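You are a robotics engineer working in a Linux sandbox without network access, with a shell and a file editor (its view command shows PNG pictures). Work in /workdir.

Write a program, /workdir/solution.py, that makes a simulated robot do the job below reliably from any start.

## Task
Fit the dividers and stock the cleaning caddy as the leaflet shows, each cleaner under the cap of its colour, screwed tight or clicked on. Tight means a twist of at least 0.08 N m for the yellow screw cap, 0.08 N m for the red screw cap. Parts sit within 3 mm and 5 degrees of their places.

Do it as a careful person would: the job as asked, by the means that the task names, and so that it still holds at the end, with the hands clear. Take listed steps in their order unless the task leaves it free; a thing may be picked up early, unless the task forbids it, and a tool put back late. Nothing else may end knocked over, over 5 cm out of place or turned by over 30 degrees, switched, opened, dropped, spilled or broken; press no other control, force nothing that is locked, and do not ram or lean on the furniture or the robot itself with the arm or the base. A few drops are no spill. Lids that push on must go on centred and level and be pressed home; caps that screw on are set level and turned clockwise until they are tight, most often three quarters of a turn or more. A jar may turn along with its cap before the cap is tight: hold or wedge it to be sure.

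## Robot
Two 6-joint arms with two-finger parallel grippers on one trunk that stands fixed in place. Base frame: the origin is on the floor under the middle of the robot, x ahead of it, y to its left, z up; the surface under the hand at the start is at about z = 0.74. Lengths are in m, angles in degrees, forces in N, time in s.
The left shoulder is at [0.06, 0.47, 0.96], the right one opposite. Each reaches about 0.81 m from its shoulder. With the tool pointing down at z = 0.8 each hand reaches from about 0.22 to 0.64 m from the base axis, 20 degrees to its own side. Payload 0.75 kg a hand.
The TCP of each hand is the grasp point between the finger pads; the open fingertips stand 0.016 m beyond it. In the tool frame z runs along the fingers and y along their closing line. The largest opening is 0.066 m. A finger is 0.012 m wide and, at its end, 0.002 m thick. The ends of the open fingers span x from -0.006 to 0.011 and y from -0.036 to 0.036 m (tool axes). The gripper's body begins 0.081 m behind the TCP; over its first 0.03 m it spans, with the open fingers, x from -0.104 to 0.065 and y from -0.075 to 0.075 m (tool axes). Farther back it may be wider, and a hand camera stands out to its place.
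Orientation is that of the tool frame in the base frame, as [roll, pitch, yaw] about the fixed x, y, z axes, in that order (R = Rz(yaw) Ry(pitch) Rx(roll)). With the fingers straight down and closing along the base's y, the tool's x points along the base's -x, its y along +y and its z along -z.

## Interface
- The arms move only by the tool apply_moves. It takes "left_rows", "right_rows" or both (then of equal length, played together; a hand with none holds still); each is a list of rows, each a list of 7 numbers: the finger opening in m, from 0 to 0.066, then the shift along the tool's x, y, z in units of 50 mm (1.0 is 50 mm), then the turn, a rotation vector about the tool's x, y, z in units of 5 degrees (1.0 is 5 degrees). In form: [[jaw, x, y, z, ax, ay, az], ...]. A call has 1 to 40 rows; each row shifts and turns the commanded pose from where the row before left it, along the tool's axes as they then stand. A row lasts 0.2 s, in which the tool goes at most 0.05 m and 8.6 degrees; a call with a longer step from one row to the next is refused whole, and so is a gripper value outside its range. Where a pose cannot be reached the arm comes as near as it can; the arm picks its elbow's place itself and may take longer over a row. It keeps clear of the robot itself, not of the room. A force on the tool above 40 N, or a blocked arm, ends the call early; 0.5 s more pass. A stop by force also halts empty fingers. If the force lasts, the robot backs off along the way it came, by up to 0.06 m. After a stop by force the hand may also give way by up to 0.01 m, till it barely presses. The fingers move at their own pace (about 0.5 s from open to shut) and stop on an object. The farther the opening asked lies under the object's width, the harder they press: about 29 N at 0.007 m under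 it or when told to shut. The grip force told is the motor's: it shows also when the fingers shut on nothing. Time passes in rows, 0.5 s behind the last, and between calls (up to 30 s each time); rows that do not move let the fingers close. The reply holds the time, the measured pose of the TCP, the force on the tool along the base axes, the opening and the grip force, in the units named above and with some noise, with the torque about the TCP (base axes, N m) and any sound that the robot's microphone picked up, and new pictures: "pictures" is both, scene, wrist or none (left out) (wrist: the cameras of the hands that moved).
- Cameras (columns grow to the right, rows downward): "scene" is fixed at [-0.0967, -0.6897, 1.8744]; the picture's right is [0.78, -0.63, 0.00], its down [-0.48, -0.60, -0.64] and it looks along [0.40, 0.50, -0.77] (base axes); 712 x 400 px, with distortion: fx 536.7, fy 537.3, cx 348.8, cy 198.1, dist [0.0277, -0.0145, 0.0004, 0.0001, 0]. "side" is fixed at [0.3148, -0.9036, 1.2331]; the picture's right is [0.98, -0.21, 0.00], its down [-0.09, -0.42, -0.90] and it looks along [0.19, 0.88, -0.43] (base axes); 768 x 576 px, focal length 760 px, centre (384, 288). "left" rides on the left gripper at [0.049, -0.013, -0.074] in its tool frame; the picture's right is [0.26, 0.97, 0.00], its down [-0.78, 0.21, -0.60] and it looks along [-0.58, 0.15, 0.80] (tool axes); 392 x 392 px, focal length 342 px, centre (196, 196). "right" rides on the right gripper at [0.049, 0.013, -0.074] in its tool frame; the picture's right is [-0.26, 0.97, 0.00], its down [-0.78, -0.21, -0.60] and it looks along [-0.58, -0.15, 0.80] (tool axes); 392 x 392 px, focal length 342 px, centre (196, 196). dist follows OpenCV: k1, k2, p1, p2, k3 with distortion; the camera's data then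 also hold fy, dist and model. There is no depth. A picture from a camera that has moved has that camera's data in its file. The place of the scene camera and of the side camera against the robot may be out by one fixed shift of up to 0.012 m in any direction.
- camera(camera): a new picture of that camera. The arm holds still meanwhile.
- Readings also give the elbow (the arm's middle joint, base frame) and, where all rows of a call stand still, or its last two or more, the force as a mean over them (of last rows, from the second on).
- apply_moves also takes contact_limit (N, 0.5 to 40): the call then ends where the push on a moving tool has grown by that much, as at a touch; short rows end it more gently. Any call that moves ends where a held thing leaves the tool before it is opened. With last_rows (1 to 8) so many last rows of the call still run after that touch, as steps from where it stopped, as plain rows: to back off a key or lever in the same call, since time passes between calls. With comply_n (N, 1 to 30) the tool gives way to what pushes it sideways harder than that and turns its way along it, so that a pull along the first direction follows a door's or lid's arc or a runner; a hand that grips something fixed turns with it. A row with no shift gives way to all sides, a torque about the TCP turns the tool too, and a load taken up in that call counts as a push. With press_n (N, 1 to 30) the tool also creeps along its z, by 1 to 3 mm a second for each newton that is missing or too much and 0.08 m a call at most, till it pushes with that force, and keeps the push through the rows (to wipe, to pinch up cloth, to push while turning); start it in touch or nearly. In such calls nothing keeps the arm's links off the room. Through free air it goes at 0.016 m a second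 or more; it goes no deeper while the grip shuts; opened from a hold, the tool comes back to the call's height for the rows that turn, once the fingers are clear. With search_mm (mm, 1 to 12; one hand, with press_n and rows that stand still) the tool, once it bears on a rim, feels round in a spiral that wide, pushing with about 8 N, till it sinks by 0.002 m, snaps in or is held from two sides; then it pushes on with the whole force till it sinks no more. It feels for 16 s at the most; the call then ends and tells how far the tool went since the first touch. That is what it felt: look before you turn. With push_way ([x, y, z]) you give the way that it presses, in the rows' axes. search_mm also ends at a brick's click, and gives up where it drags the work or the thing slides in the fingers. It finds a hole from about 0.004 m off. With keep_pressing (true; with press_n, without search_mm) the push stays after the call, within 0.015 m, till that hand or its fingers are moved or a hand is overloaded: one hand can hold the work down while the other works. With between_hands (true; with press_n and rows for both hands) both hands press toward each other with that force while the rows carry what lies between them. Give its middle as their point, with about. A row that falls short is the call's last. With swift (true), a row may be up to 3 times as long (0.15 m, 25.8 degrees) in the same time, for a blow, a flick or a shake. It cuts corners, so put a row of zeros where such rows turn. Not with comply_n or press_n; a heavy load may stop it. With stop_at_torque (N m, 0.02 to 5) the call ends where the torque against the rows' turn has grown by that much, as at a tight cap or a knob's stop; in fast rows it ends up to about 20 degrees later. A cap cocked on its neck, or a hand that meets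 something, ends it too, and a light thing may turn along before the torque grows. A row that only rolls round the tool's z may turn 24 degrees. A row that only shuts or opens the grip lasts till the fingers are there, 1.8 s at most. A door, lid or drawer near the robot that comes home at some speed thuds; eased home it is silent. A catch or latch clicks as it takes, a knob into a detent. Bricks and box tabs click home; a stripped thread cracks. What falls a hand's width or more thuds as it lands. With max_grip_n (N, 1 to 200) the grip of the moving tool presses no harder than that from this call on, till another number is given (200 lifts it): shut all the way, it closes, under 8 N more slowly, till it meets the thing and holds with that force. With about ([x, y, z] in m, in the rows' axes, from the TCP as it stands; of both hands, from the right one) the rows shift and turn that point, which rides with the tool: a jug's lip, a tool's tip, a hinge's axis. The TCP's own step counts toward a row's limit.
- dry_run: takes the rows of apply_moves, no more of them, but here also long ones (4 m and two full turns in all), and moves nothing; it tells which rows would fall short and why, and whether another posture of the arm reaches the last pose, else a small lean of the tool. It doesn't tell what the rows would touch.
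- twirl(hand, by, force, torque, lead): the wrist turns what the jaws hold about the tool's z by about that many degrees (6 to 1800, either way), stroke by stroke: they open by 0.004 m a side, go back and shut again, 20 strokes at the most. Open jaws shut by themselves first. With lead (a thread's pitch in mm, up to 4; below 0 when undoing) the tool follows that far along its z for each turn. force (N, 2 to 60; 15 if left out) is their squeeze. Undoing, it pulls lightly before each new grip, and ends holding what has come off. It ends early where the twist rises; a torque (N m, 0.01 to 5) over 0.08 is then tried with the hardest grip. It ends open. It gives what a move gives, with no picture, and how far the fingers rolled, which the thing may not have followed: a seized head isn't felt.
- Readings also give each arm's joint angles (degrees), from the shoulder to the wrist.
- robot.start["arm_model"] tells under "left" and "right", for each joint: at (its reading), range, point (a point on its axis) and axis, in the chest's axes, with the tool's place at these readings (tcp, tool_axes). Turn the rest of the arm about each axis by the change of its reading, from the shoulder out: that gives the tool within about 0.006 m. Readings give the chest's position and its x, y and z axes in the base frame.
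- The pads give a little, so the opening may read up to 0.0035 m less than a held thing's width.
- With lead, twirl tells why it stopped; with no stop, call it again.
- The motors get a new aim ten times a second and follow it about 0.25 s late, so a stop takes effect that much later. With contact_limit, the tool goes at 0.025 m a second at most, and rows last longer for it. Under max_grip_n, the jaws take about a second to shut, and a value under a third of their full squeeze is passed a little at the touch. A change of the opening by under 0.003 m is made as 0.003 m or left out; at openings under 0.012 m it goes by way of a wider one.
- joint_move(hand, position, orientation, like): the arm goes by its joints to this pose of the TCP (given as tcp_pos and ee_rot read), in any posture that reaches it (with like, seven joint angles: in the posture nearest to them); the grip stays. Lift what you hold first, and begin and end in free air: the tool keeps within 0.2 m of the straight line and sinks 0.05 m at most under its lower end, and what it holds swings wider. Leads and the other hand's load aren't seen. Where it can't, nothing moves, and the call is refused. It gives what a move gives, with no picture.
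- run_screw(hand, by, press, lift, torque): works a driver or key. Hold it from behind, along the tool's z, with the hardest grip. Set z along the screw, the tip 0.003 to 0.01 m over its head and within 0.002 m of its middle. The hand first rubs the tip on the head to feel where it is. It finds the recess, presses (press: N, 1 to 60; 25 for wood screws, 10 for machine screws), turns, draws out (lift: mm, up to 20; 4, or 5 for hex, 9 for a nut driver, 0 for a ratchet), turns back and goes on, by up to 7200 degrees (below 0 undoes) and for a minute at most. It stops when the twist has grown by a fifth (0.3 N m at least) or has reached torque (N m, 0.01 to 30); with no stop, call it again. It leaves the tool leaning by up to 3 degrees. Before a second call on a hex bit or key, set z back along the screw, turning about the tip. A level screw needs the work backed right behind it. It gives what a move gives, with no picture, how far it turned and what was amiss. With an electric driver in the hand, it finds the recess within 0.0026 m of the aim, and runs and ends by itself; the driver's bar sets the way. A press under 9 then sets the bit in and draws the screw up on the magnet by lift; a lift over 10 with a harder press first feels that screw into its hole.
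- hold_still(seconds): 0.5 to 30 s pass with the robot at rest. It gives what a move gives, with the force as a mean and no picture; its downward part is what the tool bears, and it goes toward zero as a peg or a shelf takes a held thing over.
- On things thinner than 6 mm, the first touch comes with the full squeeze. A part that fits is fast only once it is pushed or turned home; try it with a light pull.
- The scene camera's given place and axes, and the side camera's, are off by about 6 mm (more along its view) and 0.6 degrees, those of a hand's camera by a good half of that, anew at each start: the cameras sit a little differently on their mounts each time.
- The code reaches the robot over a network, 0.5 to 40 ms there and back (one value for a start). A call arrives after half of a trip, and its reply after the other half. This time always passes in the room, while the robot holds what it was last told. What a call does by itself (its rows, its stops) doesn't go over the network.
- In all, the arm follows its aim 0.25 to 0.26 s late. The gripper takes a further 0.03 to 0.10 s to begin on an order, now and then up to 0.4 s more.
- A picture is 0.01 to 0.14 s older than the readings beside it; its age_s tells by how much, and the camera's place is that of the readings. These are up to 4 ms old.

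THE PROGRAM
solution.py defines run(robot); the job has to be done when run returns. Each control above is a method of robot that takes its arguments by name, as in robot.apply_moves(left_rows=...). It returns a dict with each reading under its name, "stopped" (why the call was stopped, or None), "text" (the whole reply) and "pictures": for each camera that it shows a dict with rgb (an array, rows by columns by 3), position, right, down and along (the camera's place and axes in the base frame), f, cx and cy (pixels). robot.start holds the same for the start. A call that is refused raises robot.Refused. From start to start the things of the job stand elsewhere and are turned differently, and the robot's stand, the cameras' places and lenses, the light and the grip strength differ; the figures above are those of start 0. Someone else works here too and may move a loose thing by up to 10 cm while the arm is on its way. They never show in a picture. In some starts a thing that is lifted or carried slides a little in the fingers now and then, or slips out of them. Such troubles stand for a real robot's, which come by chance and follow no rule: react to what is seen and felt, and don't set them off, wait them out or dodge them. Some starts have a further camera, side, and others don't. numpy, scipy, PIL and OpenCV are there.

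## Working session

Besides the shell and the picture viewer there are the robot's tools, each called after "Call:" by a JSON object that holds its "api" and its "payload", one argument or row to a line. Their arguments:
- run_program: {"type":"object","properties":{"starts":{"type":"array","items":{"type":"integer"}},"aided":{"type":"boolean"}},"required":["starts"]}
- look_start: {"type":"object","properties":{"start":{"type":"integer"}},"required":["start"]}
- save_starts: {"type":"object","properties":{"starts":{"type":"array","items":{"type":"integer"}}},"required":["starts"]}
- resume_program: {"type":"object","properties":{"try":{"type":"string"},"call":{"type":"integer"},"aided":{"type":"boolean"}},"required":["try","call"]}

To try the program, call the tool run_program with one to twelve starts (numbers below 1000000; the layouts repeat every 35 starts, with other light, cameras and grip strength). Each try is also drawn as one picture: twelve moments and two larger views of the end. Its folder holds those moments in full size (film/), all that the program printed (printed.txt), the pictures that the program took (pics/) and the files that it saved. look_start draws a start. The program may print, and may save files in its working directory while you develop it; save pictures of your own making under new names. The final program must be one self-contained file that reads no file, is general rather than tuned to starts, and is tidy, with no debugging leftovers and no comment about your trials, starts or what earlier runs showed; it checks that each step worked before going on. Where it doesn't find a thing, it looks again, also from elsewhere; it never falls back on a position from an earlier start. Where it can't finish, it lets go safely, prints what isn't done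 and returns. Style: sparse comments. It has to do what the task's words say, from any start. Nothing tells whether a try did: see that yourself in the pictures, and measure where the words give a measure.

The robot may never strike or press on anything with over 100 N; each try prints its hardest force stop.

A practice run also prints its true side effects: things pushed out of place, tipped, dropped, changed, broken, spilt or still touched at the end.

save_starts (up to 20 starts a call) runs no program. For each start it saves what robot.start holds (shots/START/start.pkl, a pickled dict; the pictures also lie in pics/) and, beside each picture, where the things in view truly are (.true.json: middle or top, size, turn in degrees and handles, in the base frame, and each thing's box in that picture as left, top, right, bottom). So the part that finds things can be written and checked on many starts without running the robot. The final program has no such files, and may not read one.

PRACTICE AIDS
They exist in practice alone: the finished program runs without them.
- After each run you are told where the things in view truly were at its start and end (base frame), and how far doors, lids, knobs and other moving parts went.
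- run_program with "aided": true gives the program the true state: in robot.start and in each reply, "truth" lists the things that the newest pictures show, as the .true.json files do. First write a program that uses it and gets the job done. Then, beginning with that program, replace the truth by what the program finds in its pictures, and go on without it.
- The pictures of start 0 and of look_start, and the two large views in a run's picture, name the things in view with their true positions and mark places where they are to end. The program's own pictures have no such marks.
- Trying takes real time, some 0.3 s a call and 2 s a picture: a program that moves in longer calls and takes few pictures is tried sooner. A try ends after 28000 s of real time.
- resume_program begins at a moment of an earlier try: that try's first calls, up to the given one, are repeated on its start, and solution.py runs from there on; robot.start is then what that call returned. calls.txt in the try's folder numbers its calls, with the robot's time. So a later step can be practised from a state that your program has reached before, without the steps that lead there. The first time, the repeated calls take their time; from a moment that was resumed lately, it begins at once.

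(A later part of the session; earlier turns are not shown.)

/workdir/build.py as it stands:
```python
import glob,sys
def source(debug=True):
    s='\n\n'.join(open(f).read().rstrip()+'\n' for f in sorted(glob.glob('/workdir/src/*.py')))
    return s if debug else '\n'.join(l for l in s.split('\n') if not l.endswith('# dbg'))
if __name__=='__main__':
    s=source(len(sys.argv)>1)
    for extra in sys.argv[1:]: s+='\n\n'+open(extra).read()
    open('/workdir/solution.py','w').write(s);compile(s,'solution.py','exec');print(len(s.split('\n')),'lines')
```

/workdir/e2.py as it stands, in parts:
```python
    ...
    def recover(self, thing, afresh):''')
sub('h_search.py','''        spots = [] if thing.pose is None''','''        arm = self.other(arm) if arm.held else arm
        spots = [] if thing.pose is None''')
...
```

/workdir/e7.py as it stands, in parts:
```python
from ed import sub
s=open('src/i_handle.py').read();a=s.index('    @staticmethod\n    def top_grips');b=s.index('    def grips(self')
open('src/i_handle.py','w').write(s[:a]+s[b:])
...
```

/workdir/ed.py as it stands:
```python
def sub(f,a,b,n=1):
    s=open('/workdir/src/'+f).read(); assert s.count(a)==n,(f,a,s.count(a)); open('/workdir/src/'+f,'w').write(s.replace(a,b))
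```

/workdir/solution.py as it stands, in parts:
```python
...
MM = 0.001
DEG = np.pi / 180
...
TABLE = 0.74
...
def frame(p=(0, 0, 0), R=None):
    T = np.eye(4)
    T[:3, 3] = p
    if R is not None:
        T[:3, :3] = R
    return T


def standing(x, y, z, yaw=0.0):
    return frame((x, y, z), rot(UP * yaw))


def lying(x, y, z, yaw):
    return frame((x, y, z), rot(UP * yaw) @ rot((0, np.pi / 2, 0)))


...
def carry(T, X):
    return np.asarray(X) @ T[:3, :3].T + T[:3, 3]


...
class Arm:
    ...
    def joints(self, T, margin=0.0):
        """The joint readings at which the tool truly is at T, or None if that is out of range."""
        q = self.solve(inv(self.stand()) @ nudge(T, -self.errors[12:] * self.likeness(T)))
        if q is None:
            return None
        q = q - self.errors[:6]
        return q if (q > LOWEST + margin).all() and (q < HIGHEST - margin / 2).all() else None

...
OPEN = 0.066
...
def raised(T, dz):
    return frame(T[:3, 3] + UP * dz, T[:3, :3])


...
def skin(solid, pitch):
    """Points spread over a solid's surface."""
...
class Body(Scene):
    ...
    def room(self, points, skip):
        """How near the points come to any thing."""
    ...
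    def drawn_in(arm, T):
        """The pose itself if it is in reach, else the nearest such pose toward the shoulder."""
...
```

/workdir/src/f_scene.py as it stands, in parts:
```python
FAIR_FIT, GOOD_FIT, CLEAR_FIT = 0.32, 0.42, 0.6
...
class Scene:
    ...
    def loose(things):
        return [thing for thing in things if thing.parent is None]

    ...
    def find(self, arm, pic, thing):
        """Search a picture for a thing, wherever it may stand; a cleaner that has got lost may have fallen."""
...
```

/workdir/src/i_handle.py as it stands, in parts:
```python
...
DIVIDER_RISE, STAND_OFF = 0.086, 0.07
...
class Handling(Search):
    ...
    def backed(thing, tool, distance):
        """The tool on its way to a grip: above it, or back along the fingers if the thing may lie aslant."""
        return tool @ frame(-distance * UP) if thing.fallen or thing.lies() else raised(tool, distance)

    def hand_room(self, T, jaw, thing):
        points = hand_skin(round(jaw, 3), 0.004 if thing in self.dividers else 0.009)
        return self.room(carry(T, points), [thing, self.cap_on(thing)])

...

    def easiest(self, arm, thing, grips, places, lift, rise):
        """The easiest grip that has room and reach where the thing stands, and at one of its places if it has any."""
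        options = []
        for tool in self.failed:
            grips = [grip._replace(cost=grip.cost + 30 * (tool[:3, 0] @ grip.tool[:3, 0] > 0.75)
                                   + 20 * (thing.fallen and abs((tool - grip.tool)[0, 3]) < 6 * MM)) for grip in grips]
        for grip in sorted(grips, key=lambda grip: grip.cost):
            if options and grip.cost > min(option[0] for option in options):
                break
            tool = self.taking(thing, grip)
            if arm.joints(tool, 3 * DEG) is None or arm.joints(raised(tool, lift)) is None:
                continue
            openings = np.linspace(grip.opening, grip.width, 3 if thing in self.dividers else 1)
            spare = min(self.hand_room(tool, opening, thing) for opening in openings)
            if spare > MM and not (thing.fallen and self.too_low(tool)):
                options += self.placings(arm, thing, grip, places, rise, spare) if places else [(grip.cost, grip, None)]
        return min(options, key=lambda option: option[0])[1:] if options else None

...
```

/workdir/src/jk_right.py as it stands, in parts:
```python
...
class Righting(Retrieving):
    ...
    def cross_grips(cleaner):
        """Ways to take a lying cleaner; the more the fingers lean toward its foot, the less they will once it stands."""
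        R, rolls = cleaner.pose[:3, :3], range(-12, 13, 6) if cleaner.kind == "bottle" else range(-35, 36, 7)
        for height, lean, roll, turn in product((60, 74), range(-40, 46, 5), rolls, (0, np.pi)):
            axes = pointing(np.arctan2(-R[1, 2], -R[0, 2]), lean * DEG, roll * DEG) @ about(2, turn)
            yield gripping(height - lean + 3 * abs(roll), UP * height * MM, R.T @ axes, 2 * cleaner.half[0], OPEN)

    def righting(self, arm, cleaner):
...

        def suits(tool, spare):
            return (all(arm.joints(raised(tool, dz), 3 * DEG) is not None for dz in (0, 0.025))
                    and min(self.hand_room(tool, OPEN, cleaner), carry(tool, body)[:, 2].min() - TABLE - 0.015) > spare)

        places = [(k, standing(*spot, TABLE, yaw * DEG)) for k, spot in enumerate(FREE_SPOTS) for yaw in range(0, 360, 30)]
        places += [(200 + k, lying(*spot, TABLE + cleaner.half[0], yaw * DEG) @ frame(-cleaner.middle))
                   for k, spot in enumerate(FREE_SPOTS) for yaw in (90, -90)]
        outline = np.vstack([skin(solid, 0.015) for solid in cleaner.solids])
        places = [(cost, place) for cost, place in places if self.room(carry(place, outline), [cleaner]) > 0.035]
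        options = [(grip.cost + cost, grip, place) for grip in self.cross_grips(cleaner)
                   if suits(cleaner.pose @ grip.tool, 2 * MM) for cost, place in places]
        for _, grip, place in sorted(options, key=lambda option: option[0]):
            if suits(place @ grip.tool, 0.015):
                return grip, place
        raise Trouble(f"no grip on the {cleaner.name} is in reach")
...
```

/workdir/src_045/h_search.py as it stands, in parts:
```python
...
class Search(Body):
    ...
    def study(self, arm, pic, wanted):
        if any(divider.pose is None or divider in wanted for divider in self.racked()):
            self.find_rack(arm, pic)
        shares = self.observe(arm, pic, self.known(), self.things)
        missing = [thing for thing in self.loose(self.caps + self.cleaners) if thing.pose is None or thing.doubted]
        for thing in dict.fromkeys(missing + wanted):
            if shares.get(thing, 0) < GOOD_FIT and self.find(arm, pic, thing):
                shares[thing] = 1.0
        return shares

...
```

View /workdir/v/m.png

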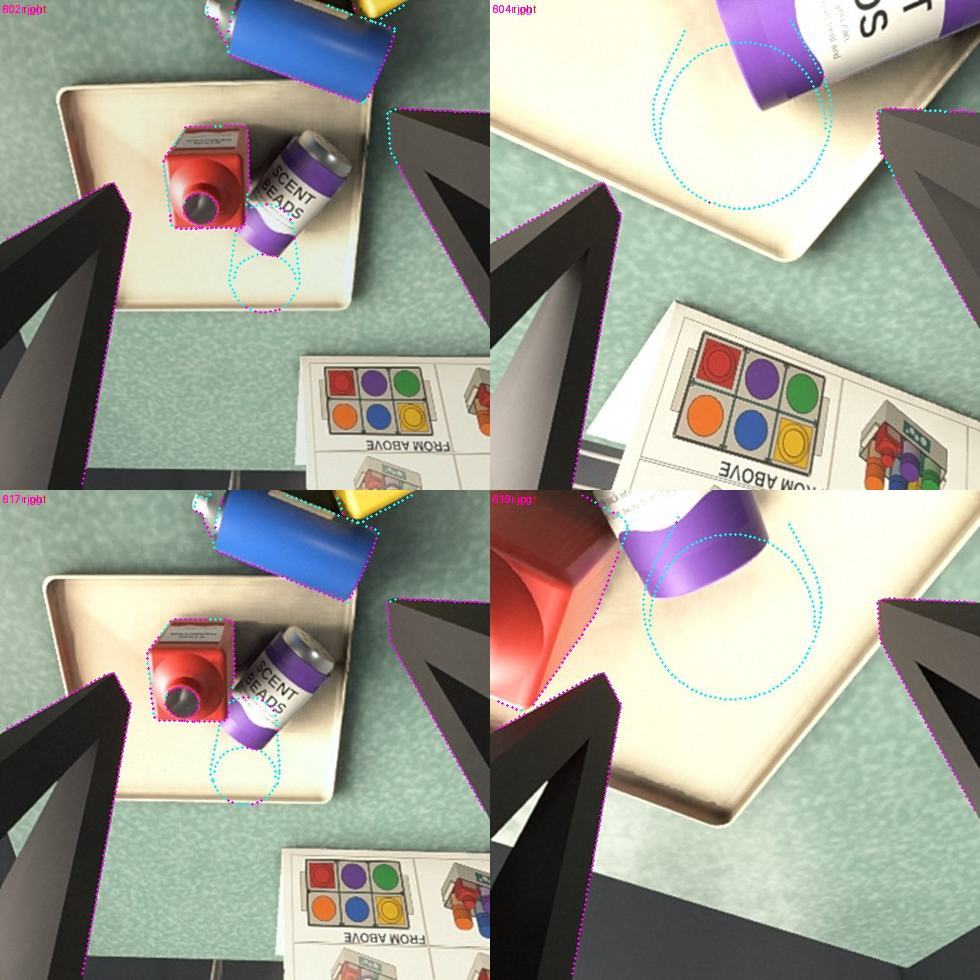

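```bash
cd /workdir && python3 - <<'E'
from ed import sub
sub('h_search.py','''            if shares.get(thing, 0) < GOOD_FIT and self.find(arm, pic, thing):
''','''            enough = CLEAR_FIT if thing in self.loose(self.cleaners) else GOOD_FIT
            if shares.get(thing, 0) < enough and self.find(arm, pic, thing):
''')
E
cat src/j_place.py src/k_caps.py; cat t60.py
```

```text
class Placing(Handling):
    """One hand brings a part to its seat while the other one watches."""

    def __init__(self, robot):
        super().__init__(robot)
        self.sides = []

    def host(self, part):
        return self.cleaners[self.caps.index(part)] if part in self.caps else self.caddy

    def seats(self, part):
        """The poses that a part may take on its host, each with a cost."""
        if part is self.dividers[0]:
            return [(0, standing(0, 0, CADDY_FLOOR, yaw)) for yaw in (0, np.pi)]
        if part in self.dividers:
            side = 1 if part is self.dividers[1] else -1
            return [(0, standing(side * CELL[0] / 2, 0, CADDY_FLOOR, yaw)) for yaw in (np.pi / 2, -np.pi / 2)]
        yaw = heading(part.where()) - heading(self.host(part).where())
        if part in self.caps:
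            return [(0.05 * abs(turn), standing(0, 0, CAP_SEATS[self.host(part).kind], yaw + turn * DEG))
                    for turn in range(-90, 91, 15)]
        _, _, column, row = STOCK[self.cleaners.index(part)]
        if part.kind == "bottle":
            yaw -= wrap(yaw, np.pi / 2)
        return [(100 * abs(turn), standing(column * CELL[0], row * CELL[1], CADDY_FLOOR, yaw + turn * np.pi / 2))
                for turn in (0, 1, -1)]

    def places(self, part):
        return [(cost, self.host(part).where() @ seat) for cost, seat in self.seats(part)]

    def seated(self, divider):
        """Its ends are hidden by the walls, which also hold them: what counts is its height and its face."""
        offs = [gap(np.eye(4), inv(place) @ divider.where()) for _, place in self.places(divider)]
        return divider.parent not in self.arms and any(
            abs(off[0]) < 0.012 and abs(off[1]) < 4.5 * MM and off[2] < 4 * MM and norm(off[3:]) < 5 * DEG
            for off in offs)

    def off(self, part, seat):
        return gap(self.host(part).where() @ seat, part.where())

    def over(self, arm, height):
        """The tool's pose that holds its load this high over its seat."""
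        return self.holding(arm, self.host(arm.held).where() @ raised(arm.held.seat, height))

    @staticmethod
    def sight(origin, points, screens):
        distance, pieces = np.linalg.norm(points - origin, axis=1), []
        for solids, T in screens:
            T = frame(-origin) @ T
            pieces += [(None, solid, T) for solid in solids]
        return (cast(pieces, (points - origin) / distance[:, None])[1] > distance).mean()

    def post(self, worker, part, target, works, passes=()):
        """Send the free hand to where its camera has a good sight of the other one's work, from a fresh side."""
        eye, tool = self.other(worker), works[0]
        shift = tool @ inv(worker.where())
        watched = {thing: shift @ thing.where() for thing in self.load_of(worker)} or {part: part.where()}
        if part in self.caps:
            watched[self.host(part)] = self.host(part).where()
        points = np.vstack([carry(T, skin(solid, 0.015)) for thing, T in watched.items() for solid in thing.solids])
        points = points[points[:, 2] > points[:, 2].max() - 0.045]
        points = points[::1 + len(points) // 80]
        walls = MM * np.array(block((-104, 0, 104), (-69, 69), (0, 62)))
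        walls = carry(watched.get(self.caddy, self.caddy.where()), walls)
        screens = [(finger_shapes(round(worker.width, 4), False) + GRIPPER, tool), ([ROBOT_STAND], np.eye(4))]
        near = [(thing.solids, thing.where()) for thing in self.known()
                if thing not in watched and norm(thing.centre() - target) < 0.16]
        options = []
        for cost, T in self.vantages(eye, target, self.bearing(eye, target), 12 * DEG, 0.25, 90):
            lens = carry(T, eye.camera.pose[:3, 3])
            side = (lens - target) / norm(lens - target)
            stale = max([ramp(side @ used, 0.7, 0.95) for used in self.sides[-2:]], default=0)
            edge_on = max(0, 0.5 - abs(watched[part][:3, 1] @ side)) if part in self.dividers else 0
            flat = max(0, (0.35 if part in self.caps else 0.55) - side[2])
            seen = self.sight(lens, points, screens + near) + 0.6 * self.sight(lens, walls, screens)
            remote = 2 * max(0, norm(lens - target) - 0.25) + 0.4 * ramp(lens[0], 0.19, 0.04)
            options.append((0.0015 * cost + 0.4 * stale + edge_on + 1.5 * flat + remote - seen, T))
        eye.jaw = OPEN
        self.travel(eye, self.first_clear(eye, sorted(options, key=lambda option: option[0]), works, passes))
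        side = eye.camera.where()[:3, 3] - target
        self.sides.append(side / norm(side))
        print('   post az %.0f dip %.0f dist %.2f'%(np.arctan2(side[1],side[0])/DEG,np.arcsin(self.sides[-1][2])/DEG,norm(side)))  # dbg

    def watch(self, part):
        """Both cameras look at a part and its host; a host that is out of their sight is trusted."""
        host = self.host(part)
        arms = self.arms[::-1] if part.parent in self.cleaners else self.arms  # a cap's height shows best from aside
        seen = [self.look(arm, [self.caddy, host, part]) for arm in arms]
        found = {thing for shares in seen for thing, share in shares.items()
                 if share > (FAIR_FIT if thing.parent in self.arms else GOOD_FIT)}
        found |= {thing.parent for thing in found - {part}}
        for thing in (host, part):
            if thing not in found and (thing is part or any(thing in shares for shares in seen)):
                raise Trouble(f"the {thing.name} is not seen where it should be")

    def take(self, arm, part, lift, rise):
        """Pick a part up, unless it is in the hand already, by a grip that also suits its seat."""
        if arm.held is None:
            grip, place = self.choose(arm, part, self.places(part), lift, rise)
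            print('grip',part.name,grip.point/MM,'cost %.0f'%grip.cost,Rotation.from_matrix((part.where()@grip.tool)[:3,:3]).as_euler('xyz',degrees=True))  # dbg
            part.seat = inv(self.host(part).where()) @ place
            self.pick(arm, part, grip, lift)

    def bring(self, arm, rise, sweep=()):
        part, tool = arm.held, self.over(arm, 0)
        target = carry(self.host(part).where() @ part.seat, UP * (0 if part in self.caps else 0.06))
        self.approach(arm, self.over(arm, rise), part, target, [tool, raised(tool, rise), *sweep])

    def approach(self, arm, goal, part, target, works):
        self.post(arm, part, target, works, [arm.reached(q) for q in self.way_to(arm, goal)])
        self.travel(arm, goal)

    def line_up(self, arm, height, within):
        """Look and correct until the load hangs this high over its seat."""
        part, aim = arm.held, height
        for k in range(5):
            self.watch(part)
            off = self.off(part, raised(part.seat, height))
            print('   off',off/U)  # dbg
            if off[2] < 5 * MM and norm(off[:2]) < within * (1 + k / 5) and norm(off[3:]) < (1.5 + k) * DEG:
                return
            if k and off[2] < -3 * MM:  # it may be dragging
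                aim += 3 * MM
            self.move(arm, self.over(arm, aim), pace=SLOW)
            self.settle(arm, self.over(arm, aim), part.pose[:3, 3], within, 2)
        raise Trouble(f"the {part.name} does not come over its place")

    def set_down(self, arm):
        cleaner = arm.held
        for k in range(4):
            if k:
                self.move(arm, self.over(arm, 0.007), pace=0.004)
                cleaner.slide(1, spread(0.6, 1, 0.1 if self.cap_on(cleaner) else 0.4, 0.3))
            self.line_up(arm, 0.007, 3 * MM)
            self.move(arm, self.over(arm, 0.5 * MM), pace=0.004, free=False)
            print('   down',self.off(cleaner,cleaner.seat)/U)  # dbg
            if norm(self.off(cleaner, cleaner.seat)[:2]) < (1.3 + 0.25 * k) * MM:
                break
        self.caddy.loosen(spread(1, 0, 0, 0.5))
        self.let_go(arm, self.caddy, 0.06)
        self.stand(cleaner, CADDY_FLOOR, spread(2, 0.3, 0.2, 3))
        self.watch(cleaner)
STROKE = 100 * DEG
TWIST = 0.15
PUSHES = (14, 21, 28, 33)


class Capping(Righting):
    """Screwing and clicking caps on, with the left hand."""

    def sweep(self, cap, centre):
        """The tool's poses through that stroke about a screw cap which leaves the open fingers the most room."""
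        options = []
        for yaw in np.radians(np.arange(-180, 180, 10)):
            poses = [frame(centre, pointing(yaw - turn)) for turn in np.linspace(0, STROKE, 7)]
            joints = [self.left.joints(T, 3 * DEG) for T in poses]
            if all(q is not None for q in joints) and np.abs(np.diff(joints, axis=0)).max() < 1:
                room = min(self.room(carry(T, hand_skin(OPEN)), [cap, self.host(cap)]) for T in poses)
                options.append((min(room, 0.012) - 0.002 * abs(joints[3][5]), poses))
        if not options:
            raise Trouble(f"the {cap.name} is out of reach")
        return max(options, key=lambda option: option[0])[1]

    @staticmethod
    def held_square(cap):
        return tilt(cap.pose) < 4.5 * DEG and norm(inv(cap.pose)[:2, 3]) < 4 * MM

    def set_on(self, cap):
        """Lower a cap until it rests on its cleaner; returns whether the hand holds it ready for turning."""
        arm, cleaner, sweep = self.left, self.host(cap), ()
        rest, above = CAP_RESTS[cleaner.kind] - CAP_SEATS[cleaner.kind], cleaner.height - CAP_SEATS[cleaner.kind]
        self.take(arm, cap, above + 0.012, above + 0.018)
        if cap.kind == "screw cap" and self.held_square(cap):
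            sweep = self.sweep(cap, self.over(arm, rest)[:3, 3])
            cap.seat = standing(*cap.seat[:3, 3], heading(inv(cleaner.where()) @ sweep[0] @ cap.pose))
        self.bring(arm, above + 0.018, sweep)
        for _ in range(2):
            self.line_up(arm, above + 0.006, 1.3 * MM)
            self.move(arm, self.over(arm, rest - 0.002), pace=0.003, free=False)
            cleaner.loosen(spread(1, 0, 0.5, 1))
            cap.slide(0.3)
            self.watch(cap)
            off = self.off(cap, raised(cap.seat, rest))
            print('   set on',off/U); tr(self,cap.paint)  # dbg
            if norm(off[:2]) < 3 * MM and off[2] < 2.5 * MM and norm(off[3:5]) < 5 * DEG:
                return bool(sweep) and self.held_square(cap)
            self.move(arm, self.drawn_in(arm, raised(arm.where(), above + 0.01)), pace=SLOW, free=False)
            cleaner.loosen(spread(1, 0, 0.5, 1))
        raise Trouble(f"the {cap.name} does not sit level on the {cleaner.name}")

    def leave_on(self, cap, height):
        """The fingers have let go: the cap is taken to lie on its cleaner, which may have been shifted."""
        self.left.held = None
        cap.put(standing(0, 0, height), spread(0.7, 2.5, 1.5, 0), self.host(cap))
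        self.host(cap).hand_to(self.caddy)
        self.stand(self.host(cap), CADDY_FLOOR, spread(3, 0.3, 0.2, 12 if cap.kind == "screw cap" else 1))
        self.caddy.loosen(spread(1, 0, 0, 0.5))

    def sits(self, cap, height):
        """Whether a cap lies level on its cleaner, no higher than this; in doubt it is looked at from other sides."""
        for k in range(3):
            if k:
                cap.loosen(spread(1, 3, 2, 0))
                self.post(self.left, cap, cap.centre(), [self.left.where()])
            self.watch(cap)
            off = self.off(cap, standing(0, 0, height))
            print('   sits',off/U); tr(self,cap.paint)  # dbg
            if norm(off[:2]) < 3 * MM and off[2] < 3 * MM and norm(off[3:5]) < 5 * DEG:
                return True
        return False

    def lay_down(self, cap):
        rest = CAP_RESTS[self.host(cap).kind]
        self.let_go(self.left, self.host(cap), 0.035)
        self.leave_on(cap, rest)
        if not self.sits(cap, rest):
            raise Trouble(f"the {cap.name} lies askew")

    def fasten(self, cap):
        cap.put(standing(0, 0, CAP_SEATS[self.host(cap).kind]), spread(0.15, 0.4, 0.1, 0), self.host(cap))
        cap.fast = True

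    def click_on(self, cap):
        arm, cleaner = self.left, self.host(cap)
        if cap.parent is not cleaner or not self.sits(cap, CAP_RESTS[cleaner.kind]):
            self.heard = ""
            self.set_on(cap)
            self.lay_down(cap)
        if "snap" not in self.heard:
            self.press(arm, cap.top(), PUSHES, "snap")
            self.leave_on(cap, CAP_SEATS[cleaner.kind])
        if not self.sits(cap, CAP_SEATS[cleaner.kind]) or "snap" not in self.heard:
            raise Trouble(f"the {cap.name} does not click on")
        self.fasten(cap)

    def straddle(self, cap):
        """Bring the open fingers down on both sides of a screw cap that lies on its bottle."""
        arm = self.left
        sweep, arm.jaw = self.sweep(cap, cap.top()), 2 * cap.half[0] + 0.016
        self.approach(arm, self.drawn_in(arm, raised(sweep[0], 0.03)), cap, cap.centre(), sweep)
        self.move(arm, sweep[0], pace=SLOW)
        self.settle(arm, sweep[0], within=2 * MM, tries=2)

    def screw_on(self, cap):
        """Turn the cap stroke by stroke; it is tight when the bottle, wedged in its cell, stops three in a row."""
        arm, bottle, stops = self.left, self.host(cap), 0
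        if cap.parent is not bottle and not self.set_on(cap):
            self.lay_down(cap)
        if cap.parent is bottle:
            self.straddle(cap)
        start = raised(arm.where(), min(0, cap.top()[2] - arm.where()[2, 3]) - 0.002)
        self.leave_on(cap, CAP_SEATS["bottle"] + 0.002)
        for stroke in range(16):
            if stroke:
                arm.jaw = 2 * cap.half[0] + 0.014
                self.move(arm, start, free=False)
            reply = self.call("twirl", hand=arm.name, by=STROKE / DEG, force=15, torque=TWIST, lead=3)
            arm.jaw, stopped = min(arm.width, OPEN), reply["stopped"] or ""
            self.take_aim(arm)
            if "nothing" in stopped:
                raise Trouble(f"the fingers have lost the {cap.name}")
            stops = stops + 1 if "torque asked" in stopped else 0
            if stops == 3:
                break
        self.move(arm, self.drawn_in(arm, raised(arm.where(), 0.04)), pace=0.015)
        self.jaws(arm, OPEN)
        ran_down = stops == 3 and stroke > 7
        if not self.sits(cap, (CAP_RESTS if ran_down else CAP_SEATS)["bottle"]):
            self.unscrew(cap)
            raise Trouble(f"the {cap.name} did not take the thread")
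        if stops < 3:
            raise Trouble(f"the {cap.name} is not tight yet")
        self.fasten(cap)

    def unscrew(self, cap):
        arm = self.left
        self.straddle(cap)
        self.call("twirl", hand=arm.name, by=-900, force=20, lead=-3)
        if arm.width < 2 * cap.half[0] + 0.003:
            arm.jaw, arm.held, arm.gripped = 0, cap, arm.width
            cap.put(frame(PAD * UP + UP * 0.7 * cap.height, pointing(0)), spread(2, 3, 2, 0), arm)
        else:
            arm.jaw = min(arm.width, OPEN)
        self.take_aim(arm)
exec(open('lib.py').read())
_,job=load_ck('046_start4013/ck_328.pkl')
for t in job.things+[job.rack,job.tray]: t.painted=max(s.verts[:,2].max() for s in t.solids if s.paint==t.paint) if t.solids else 0
arm=job.right;cl=job.cleaners[1]
for o in job.cleaners:
    if o is not cl: o.pose=None
for x,y in ((.3,-.3),(.66,-.11),(.6,-.05),(.61,-.28),(.66,-.4),(.7,-.3)):
    out=[];t0=time.time()
    for az in range(0,360,45):
        cl.pose=lying(x,y,TABLE+.028,az*DEG)@frame(-cl.middle)
        try:
            g,p=job.righting(arm,cl);out.append('%2.0f>%2.0f%s'%(tilt(cl.pose@g.tool)/DEG,tilt(p@g.tool)/DEG,'L' if tilt(p)>1 else 'AB'[int(g.tool[2,0]>0)]))
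        except Trouble: out.append('  --  ')
    print(x,y,' '.join(out),'%.1fs'%((time.time()-t0)/8))
```

```bash
cd /workdir && python3 - <<'E'
from ed import sub
sub('i_handle.py','''    def easiest(self, arm, thing, grips, places, lift, rise):
        """The easiest grip that has room and reach where the thing stands, and at one of its places if it has any."""
        options = []
        for tool in self.failed:
            grips = [grip._replace(cost=grip.cost + 30 * (tool[:3, 0] @ grip.tool[:3, 0] > 0.75)
                                   + 20 * (thing.fallen and abs((tool - grip.tool)[0, 3]) < 6 * MM)) for grip in grips]
        for grip in sorted(grips, key=lambda grip: grip.cost):
''','''    def ranked(self, thing, grips):
        """The grips by their cost, which is raised for those that are like one that has failed."""
        for tool in self.failed:
            grips = [grip._replace(cost=grip.cost + 30 * (tool[:3, 0] @ grip.tool[:3, 0] > 0.75)
                                   + 20 * (thing.fallen and abs((tool - grip.tool)[0, 3]) < 6 * MM)) for grip in grips]
        return sorted(grips, key=lambda grip: grip.cost)

    def easiest(self, arm, thing, grips, places, lift, rise):
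        """The easiest grip that has room and reach where the thing stands, and at one of its places if it has any."""
        options = []
        for grip in self.ranked(thing, grips):
''')
sub('jk_right.py','''        def suits(tool, spare):
            return (all(arm.joints(raised(tool, dz), 3 * DEG) is not None for dz in (0, 0.025))
                    and min(self.hand_room(tool, OPEN, cleaner), carry(tool, body)[:, 2].min() - TABLE - 0.015) > spare)

        places = [(k, standing(*spot, TABLE, yaw * DEG)) for k, spot in enumerate(FREE_SPOTS) for yaw in range(0, 360, 30)]
        places += [(200 + k, lying(*spot, TABLE + cleaner.half[0], yaw * DEG) @ frame(-cleaner.middle))
                   for k, spot in enumerate(FREE_SPOTS) for yaw in (90, -90)]
        outline = np.vstack([skin(solid, 0.015) for solid in cleaner.solids])
        places = [(cost, place) for cost, place in places if self.room(carry(place, outline), [cleaner]) > 0.035]
        options = [(grip.cost + cost, grip, place) for grip in self.cross_grips(cleaner)
                   if suits(cleaner.pose @ grip.tool, 2 * MM) for cost, place in places]
        for _, grip, place in sorted(options, key=lambda option: option[0]):
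            if suits(place @ grip.tool, 0.015):
''','''        def suits(tool, spare, stand_off):
            return (all(arm.joints(raised(tool, dz), 3 * DEG) is not None for dz in (0, 0.025))
                    and arm.joints(self.drawn_in(arm, self.backed(cleaner, tool, stand_off))) is not None
                    and min(self.hand_room(tool, OPEN, cleaner), carry(tool, body)[:, 2].min() - TABLE - 0.015) > spare)

        places = [(k, standing(*spot, TABLE, yaw * DEG))
                  for k, spot in enumerate(FREE_SPOTS) for yaw in range(0, 360, 30)]
        places += [(200 + k, lying(*spot, TABLE + cleaner.half[0], yaw * DEG) @ frame(-cleaner.middle))
                   for k, spot in enumerate(FREE_SPOTS) for yaw in (90, -90)]
        outline = np.vstack([skin(solid, 0.015) for solid in cleaner.solids])
        places = [(cost, place) for cost, place in places if self.room(carry(place, outline), [cleaner]) > 0.035]
        options = [(grip.cost + cost, grip, place) for grip in self.ranked(cleaner, self.cross_grips(cleaner))
                   if suits(cleaner.pose @ grip.tool, 2 * MM, STAND_OFF) for cost, place in places]
        for _, grip, place in sorted(options, key=lambda option: option[0]):
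            if suits(place @ grip.tool, 0.015, 0):
''')
sub('jk_right.py','''"""Ways to take a lying cleaner; the more the fingers lean toward its foot, the less they will once it stands."""''','''"""Ways to take a lying cleaner; the more the fingers lean to its foot, the less they will once it stands."""''')
E
python3 build.py && python3 lint.py; awk 'length>120' solution.py; cat lint.py | head -40
```

```text
2572 lines
undefined refusal 1086
undefined trouble 2510
import ast,sys,collections,builtins
src=open('solution.py').read();t=ast.parse(src)
used=collections.Counter()
for n in ast.walk(t):
    if isinstance(n,ast.Name) and isinstance(n.ctx,ast.Load): used[n.id]+=1
    if isinstance(n,ast.Attribute) and isinstance(n.ctx,ast.Load): used[n.attr]+=1
defined=set(dir(builtins))
for n in ast.walk(t):
    names=[]
    if isinstance(n,(ast.FunctionDef,ast.ClassDef)): names=[n.name]
    elif isinstance(n,ast.Name) and isinstance(n.ctx,ast.Store): names=[n.id]
    elif isinstance(n,ast.Attribute) and isinstance(n.ctx,ast.Store): names=[n.attr]
    elif isinstance(n,ast.alias): names=[n.asname or n.name]
    elif isinstance(n,ast.arg): defined.add(n.arg)
    for x in names:
        defined.add(x)
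        if not used[x] and x not in('_','__init__','run'): print('unused',x,getattr(n,'lineno',0))
for n in ast.walk(t):
    if isinstance(n,ast.Name) and n.id not in defined: print('undefined',n.id,n.lineno)
    if isinstance(n,ast.FunctionDef):
        loads={m.id for m in ast.walk(n) if isinstance(m,ast.Name) and isinstance(m.ctx,ast.Load)}
        for m in ast.walk(n):
            x=m.id if isinstance(m,ast.Name) and isinstance(m.ctx,ast.Store) else m.arg if isinstance(m,ast.arg) else None
            if x and x not in loads and x!='_': print('unused local',n.name,x,m.lineno)
for i,l in enumerate(src.split('\n'),1):
    if len(l)>120: print('long',i,len(l),l.strip()[:70])
```

```bash
cd /workdir && cat dry.py | head -40 && time python3 dry.py 0 27 6 2>&1 | tail -30
```

```text
# python3 dry.py starts... : the whole job on perfect kinematics and sight; reports near misses
from lib import *
import io,contextlib,collections
class Fake:
    Refused=KeyError
class Dry(Job):
    def survey(s):
        T=TR.truth(s.n);T=list(T.values()) if isinstance(T,dict) else T;shorts=sorted([t for t in T if t['name'].startswith('short')],key=lambda t:-t['centre'][0])
        for th in s.things:
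            t=shorts[int(th.name[-1])-1] if th.name.startswith('short') else [t for t in T if tname(t['name'])==th.name][0]
            th.pose=standing(*t['centre'][:2],t['foot_top_z'][0],t['yaw']*DEG)
        s.label_known=True;s.rack.pose=standing(*s.dividers[1].pose[:3,3],np.pi/2)
        for k in range(4): s.follow({arm:s.way_to(arm,s.overview(arm,*SURVEY[arm.name][k])) for arm in s.arms})
    def follow(s,paths,free=True):
        who=[f for f in (sys._getframe(k).f_code.co_name for k in (1,2,3))]
        n=max(map(len,paths.values()));s.rows+=n+3
        for k in range(n):
            for arm,path in paths.items(): arm.q=path[min(k,len(path)-1)];arm.read=arm.chain(arm.q)[0];arm.width=arm.width if arm.held else arm.jaw
            for arm in paths:
                o=s.other(arm);pts=carry(arm.where(),np.vstack([hand_skin(round(arm.width,3)),s.load_skin(arm,0.01)]));loc=carry(inv(o.where()),pts)
                d=min(x.distance(loc) for x in finger_shapes(round(o.width,3),False)+GRIPPER)
                if d<0.015: print('NEAR',s.step,arm.name,k,n,round(d*1e3),'balls %.0f'%(s.apart(arm,arm.where())/MM),arm.where()[:3,3],o.where()[:3,3])
                if d<0.015: s.notes[(s.step,'ARM',arm.name,*who)]=min(round(d*1e3),s.notes.get((s.step,'ARM',arm.name,*who),99))
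                if 'travel' in who or who[0]=='fetch_caddy':
                    d=s.room(pts,s.load_of(arm))
                    if d<0.004 and 'centre' not in s.step: s.notes[(s.step,'THING',arm.name,*who)]=min(round(d*1e3),s.notes.get((s.step,'THING',arm.name,*who),99))
        for arm in paths:
            if norm(arm.where()[:3,3]-s.home(arm)[:3,3])<0.01 and who[1] in('bring','post'): s.notes[(s.step,'HOME',arm.name,*who)]=0
    def take_aim(s,arm): pass
    def shoot(s,arm): s.shots+=1
    def observe(s,arm,pic,things,focus):
        for t in s.things: t.doubted=False
        return {t:1 for t in s.things}
    def seek(s,arm,thing): s.travel(arm,s.overview(arm,*thing.centre()[:2]));s.observe(0,0,0,0)
    def slide_tray(s,shift):
        for t in [t for t in s.loose(s.caps) if t.pose[2,3]>.742]: t.pose=frame(shift)@t.pose
        Job.slide_tray(s,shift)
    def pick(s,arm,thing,grip,lift): s.w=grip.width;Job.pick(s,arm,thing,grip,lift)
    def jaws(s,arm,opening,**k): arm.jaw=min(opening,OPEN);arm.width=arm.jaw or s.w
    def press(s,*a): s.heard='snap';Job.press(s,*a)
0 [] rows 2502 shots 169 30s []
27 [] rows 2579 shots 166 31s []
6 [] rows 2432 shots 165 29s []
real	1m29.945s
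user	1m29.944s
sys	0m0.071s
```

```bash
cd /workdir && python3 build.py devrun.py x10.py && df -h /workdir | tail -1
```

```text
2710 lines
/dev/vda        252G   15G   67G  18% /
```

Call:
{"api": "run_program", "payload": {
  "starts": [4053,4066,4057],
  "aided": true
}}

```text
start 4053: the program ran to its end; ended at 1212 s after 952 calls; force stops 0; side effects: none; picture: runs/051_start4053/film.png
truly, at the start (base frame, m): cleaning caddy middle [0.555, -0.136, 0.771], turned 171.0 degrees; long divider middle [0.668, 0.17, 0.772], turned -90.0 degrees; short divider middle [0.628, 0.17, 0.772], turned -90.0 degrees; short divider middle [0.588, 0.17, 0.772], turned -90.0 degrees; yellow bottle middle [0.492, -0.455, 0.8], turned -90.0 degrees; blue can middle [0.492, -0.295, 0.807], turned -90.0 degrees; orange can middle [0.588, -0.375, 0.807], turned -90.0 degrees; green shaker middle [0.588, -0.455, 0.792], turned -90.0 degrees; purple shaker middle [0.588, -0.295, 0.792], turned -90.0 degrees; red bottle middle [0.492, -0.375, 0.8], turned -90.0 degrees; yellow screw cap middle [0.446, 0.161, 0.753], turned -63.0 degrees; blue spray cap middle [0.526, 0.092, 0.76], turned -90.0 degrees; orange spray cap middle [0.433, 0.337, 0.756], turned -58.0 degrees; green shaker lid middle [0.526, 0.17, 0.751], turned -90.0 degrees; purple shaker lid middle [0.448, 0.092, 0.751], turned -90.0 degrees; red screw cap middle [0.526, 0.248, 0.753], turned -90.0 degrees
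truly, at the end (base frame, m): cleaning caddy middle [0.301, 0.03, 0.771], turned -91.0 degrees; long divider middle [0.668, 0.17, 0.772], turned -90.0 degrees; short divider middle [0.628, 0.17, 0.772], turned -90.0 degrees; short divider middle [0.588, 0.17, 0.772], turned -90.0 degrees; yellow bottle middle [0.336, 0.097, 0.8], turned -91.0 degrees; blue can middle [0.336, 0.034, 0.807], turned 114.0 degrees; orange can middle [0.337, -0.035, 0.807], turned 39.0 degrees; green shaker middle [0.225, -0.277, 0.767], turned 146.0 degrees; purple shaker middle [0.553, -0.325, 0.771], turned 77.0 degrees; red bottle middle [0.526, -0.382, 0.771], turned -111.0 degrees; yellow screw cap middle [0.446, 0.161, 0.753], turned -63.0 degrees; blue spray cap middle [0.526, 0.092, 0.76], turned -90.0 degrees; orange spray cap middle [0.433, 0.337, 0.756], turned -58.0 degrees; green shaker lid middle [0.526, 0.17, 0.751], turned -90.0 degrees; purple shaker lid middle [0.448, 0.092, 0.751], turned -90.0 degrees; red screw cap middle [0.526, 0.248, 0.753], turned -90.0 degrees
DROP yellow ([0.347, -0.277, 0.767], 90) 46
DROP yellow ([0.406, -0.423, 0.805], 18) 114
DROP blue ([0.388, -0.1, 0.765], 90) 165
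DROP blue ([0.424, -0.377, 0.803], 40) 234
DROP orange ([0.419, -0.448, 0.777], 78) 328
DROP orange ([0.35, -0.219, 0.765], 90) 376
DROP green ([0.225, -0.277, 0.767], 90) 451
=== stock green shaker False call 606
DROP purple ([0.298, -0.447, 0.767], 90) 630
DROP purple ([0.551, -0.337, 0.771], 90) 679
=== stock purple shaker False call 794
=== stock red bottle False call 942
{'TEST drop': 9, 'stopped on the way: stopped in row 4 (right hand): the held t': 1, 'no grip on the green shaker is in reach': 7, 'stopped on the way: out of reach': 1, 'no grip on the purple shaker is in reach': 7, 'the fingers do not come down around the red bottle': 2, 'no grip on the red bottle is in reach': 7}

start 4066: the program ran to its end; ended at 1187 s after 891 calls; force stops 0; side effects: none; picture: runs/051_start4066/film.png
truly, at the start (base frame, m): cleaning caddy middle [0.505, -0.151, 0.771], turned -94.0 degrees; long divider middle [0.668, 0.12, 0.772], turned -90.0 degrees; short divider middle [0.628, 0.12, 0.772], turned -90.0 degrees; short divider middle [0.588, 0.12, 0.772], turned -90.0 degrees; yellow bottle middle [0.48, -0.504, 0.8], turned -89.0 degrees; blue can middle [0.477, -0.344, 0.807], turned -89.0 degrees; orange can middle [0.574, -0.422, 0.807], turned -89.0 degrees; green shaker middle [0.576, -0.502, 0.792], turned -89.0 degrees; purple shaker middle [0.573, -0.342, 0.792], turned -89.0 degrees; red bottle middle [0.478, -0.424, 0.8], turned -89.0 degrees; yellow screw cap middle [0.448, 0.12, 0.753], turned -90.0 degrees; blue spray cap middle [0.526, 0.042, 0.76], turned -90.0 degrees; orange spray cap middle [0.448, 0.198, 0.76], turned -90.0 degrees; green shaker lid middle [0.526, 0.12, 0.751], turned -90.0 degrees; purple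 shaker lid middle [0.448, 0.042, 0.751], turned -90.0 degrees; red screw cap middle [0.526, 0.198, 0.753], turned -90.0 degrees
truly, at the end (base frame, m): cleaning caddy middle [0.299, 0.028, 0.771], turned -90.0 degrees; long divider middle [0.668, 0.12, 0.772], turned -90.0 degrees; short divider middle [0.628, 0.12, 0.772], turned -90.0 degrees; short divider middle [0.588, 0.12, 0.772], turned -90.0 degrees; yellow bottle middle [0.333, 0.097, 0.8], turned -90.0 degrees; blue can middle [0.209, -0.224, 0.765], turned 171.0 degrees; orange can middle [0.333, -0.04, 0.807], turned -133.0 degrees; green shaker middle [0.265, 0.097, 0.792], turned 8.0 degrees; purple shaker middle [0.264, 0.028, 0.792], turned 128.0 degrees; red bottle middle [0.263, -0.04, 0.8], turned 0.0 degrees; yellow screw cap middle [0.448, 0.12, 0.753], turned -90.0 degrees; blue spray cap middle [0.526, 0.042, 0.76], turned -90.0 degrees; orange spray cap middle [0.448, 0.198, 0.76], turned -90.0 degrees; green shaker lid middle [0.526, 0.12, 0.751], turned -90.0 degrees; purple shaker lid middle [0.448, 0.042, 0.751], turned -90.0 degrees; red screw cap middle [0.526, 0.198, 0.753], turned -90.0 degrees
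DROP yellow ([0.383, -0.238, 0.767], 90) 45
DROP yellow ([0.406, -0.358, 0.78], 81) 112
DROP blue ([0.212, -0.225, 0.765], 90) 204
=== stock blue can False call 359
DROP orange ([0.544, -0.197, 0.765], 90) 381
DROP orange ([0.346, -0.319, 0.765], 90) 451
DROP green ([0.283, -0.16, 0.767], 90) 528
DROP green ([0.362, -0.384, 0.788], 0) 597
DROP purple ([0.458, -0.165, 0.767], 90) 656
DROP purple ([0.359, -0.427, 0.788], 0) 703
DROP red ([0.575, -0.251, 0.767], 90) 761
DROP red ([0.617, -0.288, 0.78], 80) 809
{'TEST drop': 11, 'stopped on the way: stopped in row 3 (right hand): the held t': 1, 'no grip on the blue can is in reach': 8, 'the fingers missed the red bottle': 1}

start 4057: the program ran to its end; ended at 1179 s after 890 calls; force stops 0; side effects: none; picture: runs/051_start4057/film.png
truly, at the start (base frame, m): cleaning caddy middle [0.46, -0.081, 0.771], turned -18.0 degrees; long divider middle [0.668, 0.17, 0.772], turned -90.0 degrees; short divider middle [0.628, 0.17, 0.772], turned -90.0 degrees; short divider middle [0.588, 0.17, 0.772], turned -90.0 degrees; yellow bottle middle [0.492, -0.455, 0.8], turned -90.0 degrees; blue can middle [0.492, -0.295, 0.807], turned -90.0 degrees; orange can middle [0.588, -0.375, 0.807], turned -90.0 degrees; green shaker middle [0.588, -0.455, 0.792], turned -90.0 degrees; purple shaker middle [0.588, -0.295, 0.792], turned -90.0 degrees; red bottle middle [0.492, -0.375, 0.8], turned -90.0 degrees; yellow screw cap middle [0.448, 0.17, 0.753], turned -90.0 degrees; blue spray cap middle [0.526, 0.092, 0.76], turned -90.0 degrees; orange spray cap middle [0.427, 0.34, 0.756], turned 116.0 degrees; green shaker lid middle [0.526, 0.17, 0.751], turned -90.0 degrees; purple shaker lid middle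 [0.448, 0.092, 0.751], turned -90.0 degrees; red screw cap middle [0.526, 0.248, 0.753], turned -90.0 degrees
truly, at the end (base frame, m): cleaning caddy middle [0.294, 0.027, 0.771], turned -90.0 degrees; long divider middle [0.668, 0.17, 0.772], turned -90.0 degrees; short divider middle [0.628, 0.17, 0.772], turned -90.0 degrees; short divider middle [0.588, 0.17, 0.772], turned -90.0 degrees; yellow bottle middle [0.327, 0.096, 0.8], turned -91.0 degrees; blue can middle [0.622, -0.002, 0.765], turned 57.0 degrees; orange can middle [0.327, -0.041, 0.807], turned -145.0 degrees; green shaker middle [0.259, 0.094, 0.792], turned 3.0 degrees; purple shaker middle [0.259, 0.027, 0.792], turned 54.0 degrees; red bottle middle [0.259, -0.041, 0.8], turned 179.0 degrees; yellow screw cap middle [0.448, 0.17, 0.753], turned -90.0 degrees; blue spray cap middle [0.526, 0.092, 0.76], turned -90.0 degrees; orange spray cap middle [0.427, 0.34, 0.756], turned 116.0 degrees; green shaker lid middle [0.526, 0.17, 0.751], turned -90.0 degrees; purple shaker lid middle [0.448, 0.092, 0.751], turned -90.0 degrees; red screw cap middle [0.526, 0.248, 0.753], turned -90.0 degrees
DROP yellow ([0.355, -0.408, 0.796], 0) 46
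DROP yellow ([0.356, -0.296, 0.796], 0) 73
DROP blue ([0.53, -0.173, 0.765], 90) 132
DROP blue ([0.575, -0.051, 0.765], 90) ([0.579, -0.045, 0.765], 90) 200
=== stock blue can False call 324
DROP orange ([0.423, -0.199, 0.765], 90) 348
DROP orange ([0.387, -0.195, 0.765], 90) 396
DROP green ([0.64, -0.21, 0.788], 0) 498
DROP green ([0.525, -0.281, 0.776], 83) 527
DROP purple ([0.372, -0.438, 0.767], 90) 631
DROP purple ([0.497, -0.18, 0.767], 90) 679
DROP red ([0.428, -0.178, 0.767], 90) 755
DROP red ([0.502, -0.225, 0.805], 18) 804
{'TEST drop': 12, 'no grip on the blue can is in reach': 7, 'the right hand does not reach that far': 1, 'the fingers do not come down around the red bottle': 1}
```

```bash
cd /workdir && python3 build.py && python3 lint.py && grep -c dbg solution.py; cp solution.py final_052.py; cp -r src src_052; cat judge.py; cat bias.py; head -3 ends/045.txt
```

```text
2572 lines
undefined refusal 1086
undefined trouble 2510
0
import re,sys,numpy as np
P={'long divider':[(0,0)],'short divider':[(34.5,0),(-34.5,0)],'yellow':[(-69,34)],'blue':[(0,34)],'orange':[(69,34)],'green':[(-69,-34)],'purple':[(0,-34)],'red':[(69,-34)]}
for line in sys.stdin:
    T=[(n.strip(),np.array(eval(c)),float(y)) for n,c,y in re.findall(r'([a-z ]+) middle (\[.*?\]), turned (\S+) degrees',line)]
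    if not T: continue
    _,c,y=T[0];parts=[t for t in T[1:] if t[0].split()[-1] not in('cap','lid')]
    def offs(a):
        a=np.radians(a);R=np.array([[np.cos(a),np.sin(a)],[-np.sin(a),np.cos(a)]])
        return [min(np.linalg.norm(R@(p-c)[:2]*1e3-q) for q in P.get(n) or P[n.split()[0]]) for n,p,_ in parts]
    print(line.split()[0],'max %.1f'%max(offs(y)),' '.join(f"{n.split()[0]} {o:.1f}/{(t-y+45)%90-45:.0f}" for (n,_,t),o in zip(parts,offs(y))))
import numpy as np,sys
np.set_printoptions(precision=2,suppress=True)
D=np.vstack([np.loadtxt(f,ndmin=2) for f in sys.argv[1:]]);out=[]
P=np.array([(0,0),(34.5,0),(-34.5,0),(-69,34),(0,34),(69,34),(-69,-34),(0,-34),(69,-34)])
for r in D:
    a=np.radians(r[3]);R=np.array([[np.cos(a),np.sin(a)],[-np.sin(a),np.cos(a)]]);X=r[4:].reshape(-1,2)
    c=(r[1:3]+X[0]+X[1]+X[2])/4
    out.append((X-c)@R.T-P);print(int(r[0]),np.linalg.norm(out[-1],axis=1))
out=np.array(out)
for n,m,s in zip('long s1 s2 yellow blue orange green purple red'.split(),out.mean(0),out.std(0)): print(n,m,s)
3026 303 38 -89 304 38 304 4 303 73 335 108 337 39 338 -29 268 108 269 38 271 -31
5001 300 37 -89 301 37 301 3 300 72 333 107 334 38 336 -30 266 105 266 39 267 -32
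5002 301 47 -91 301 47 300 13 301 81 336 114 335 48 334 -23 267 117 267 47 265 -21
```

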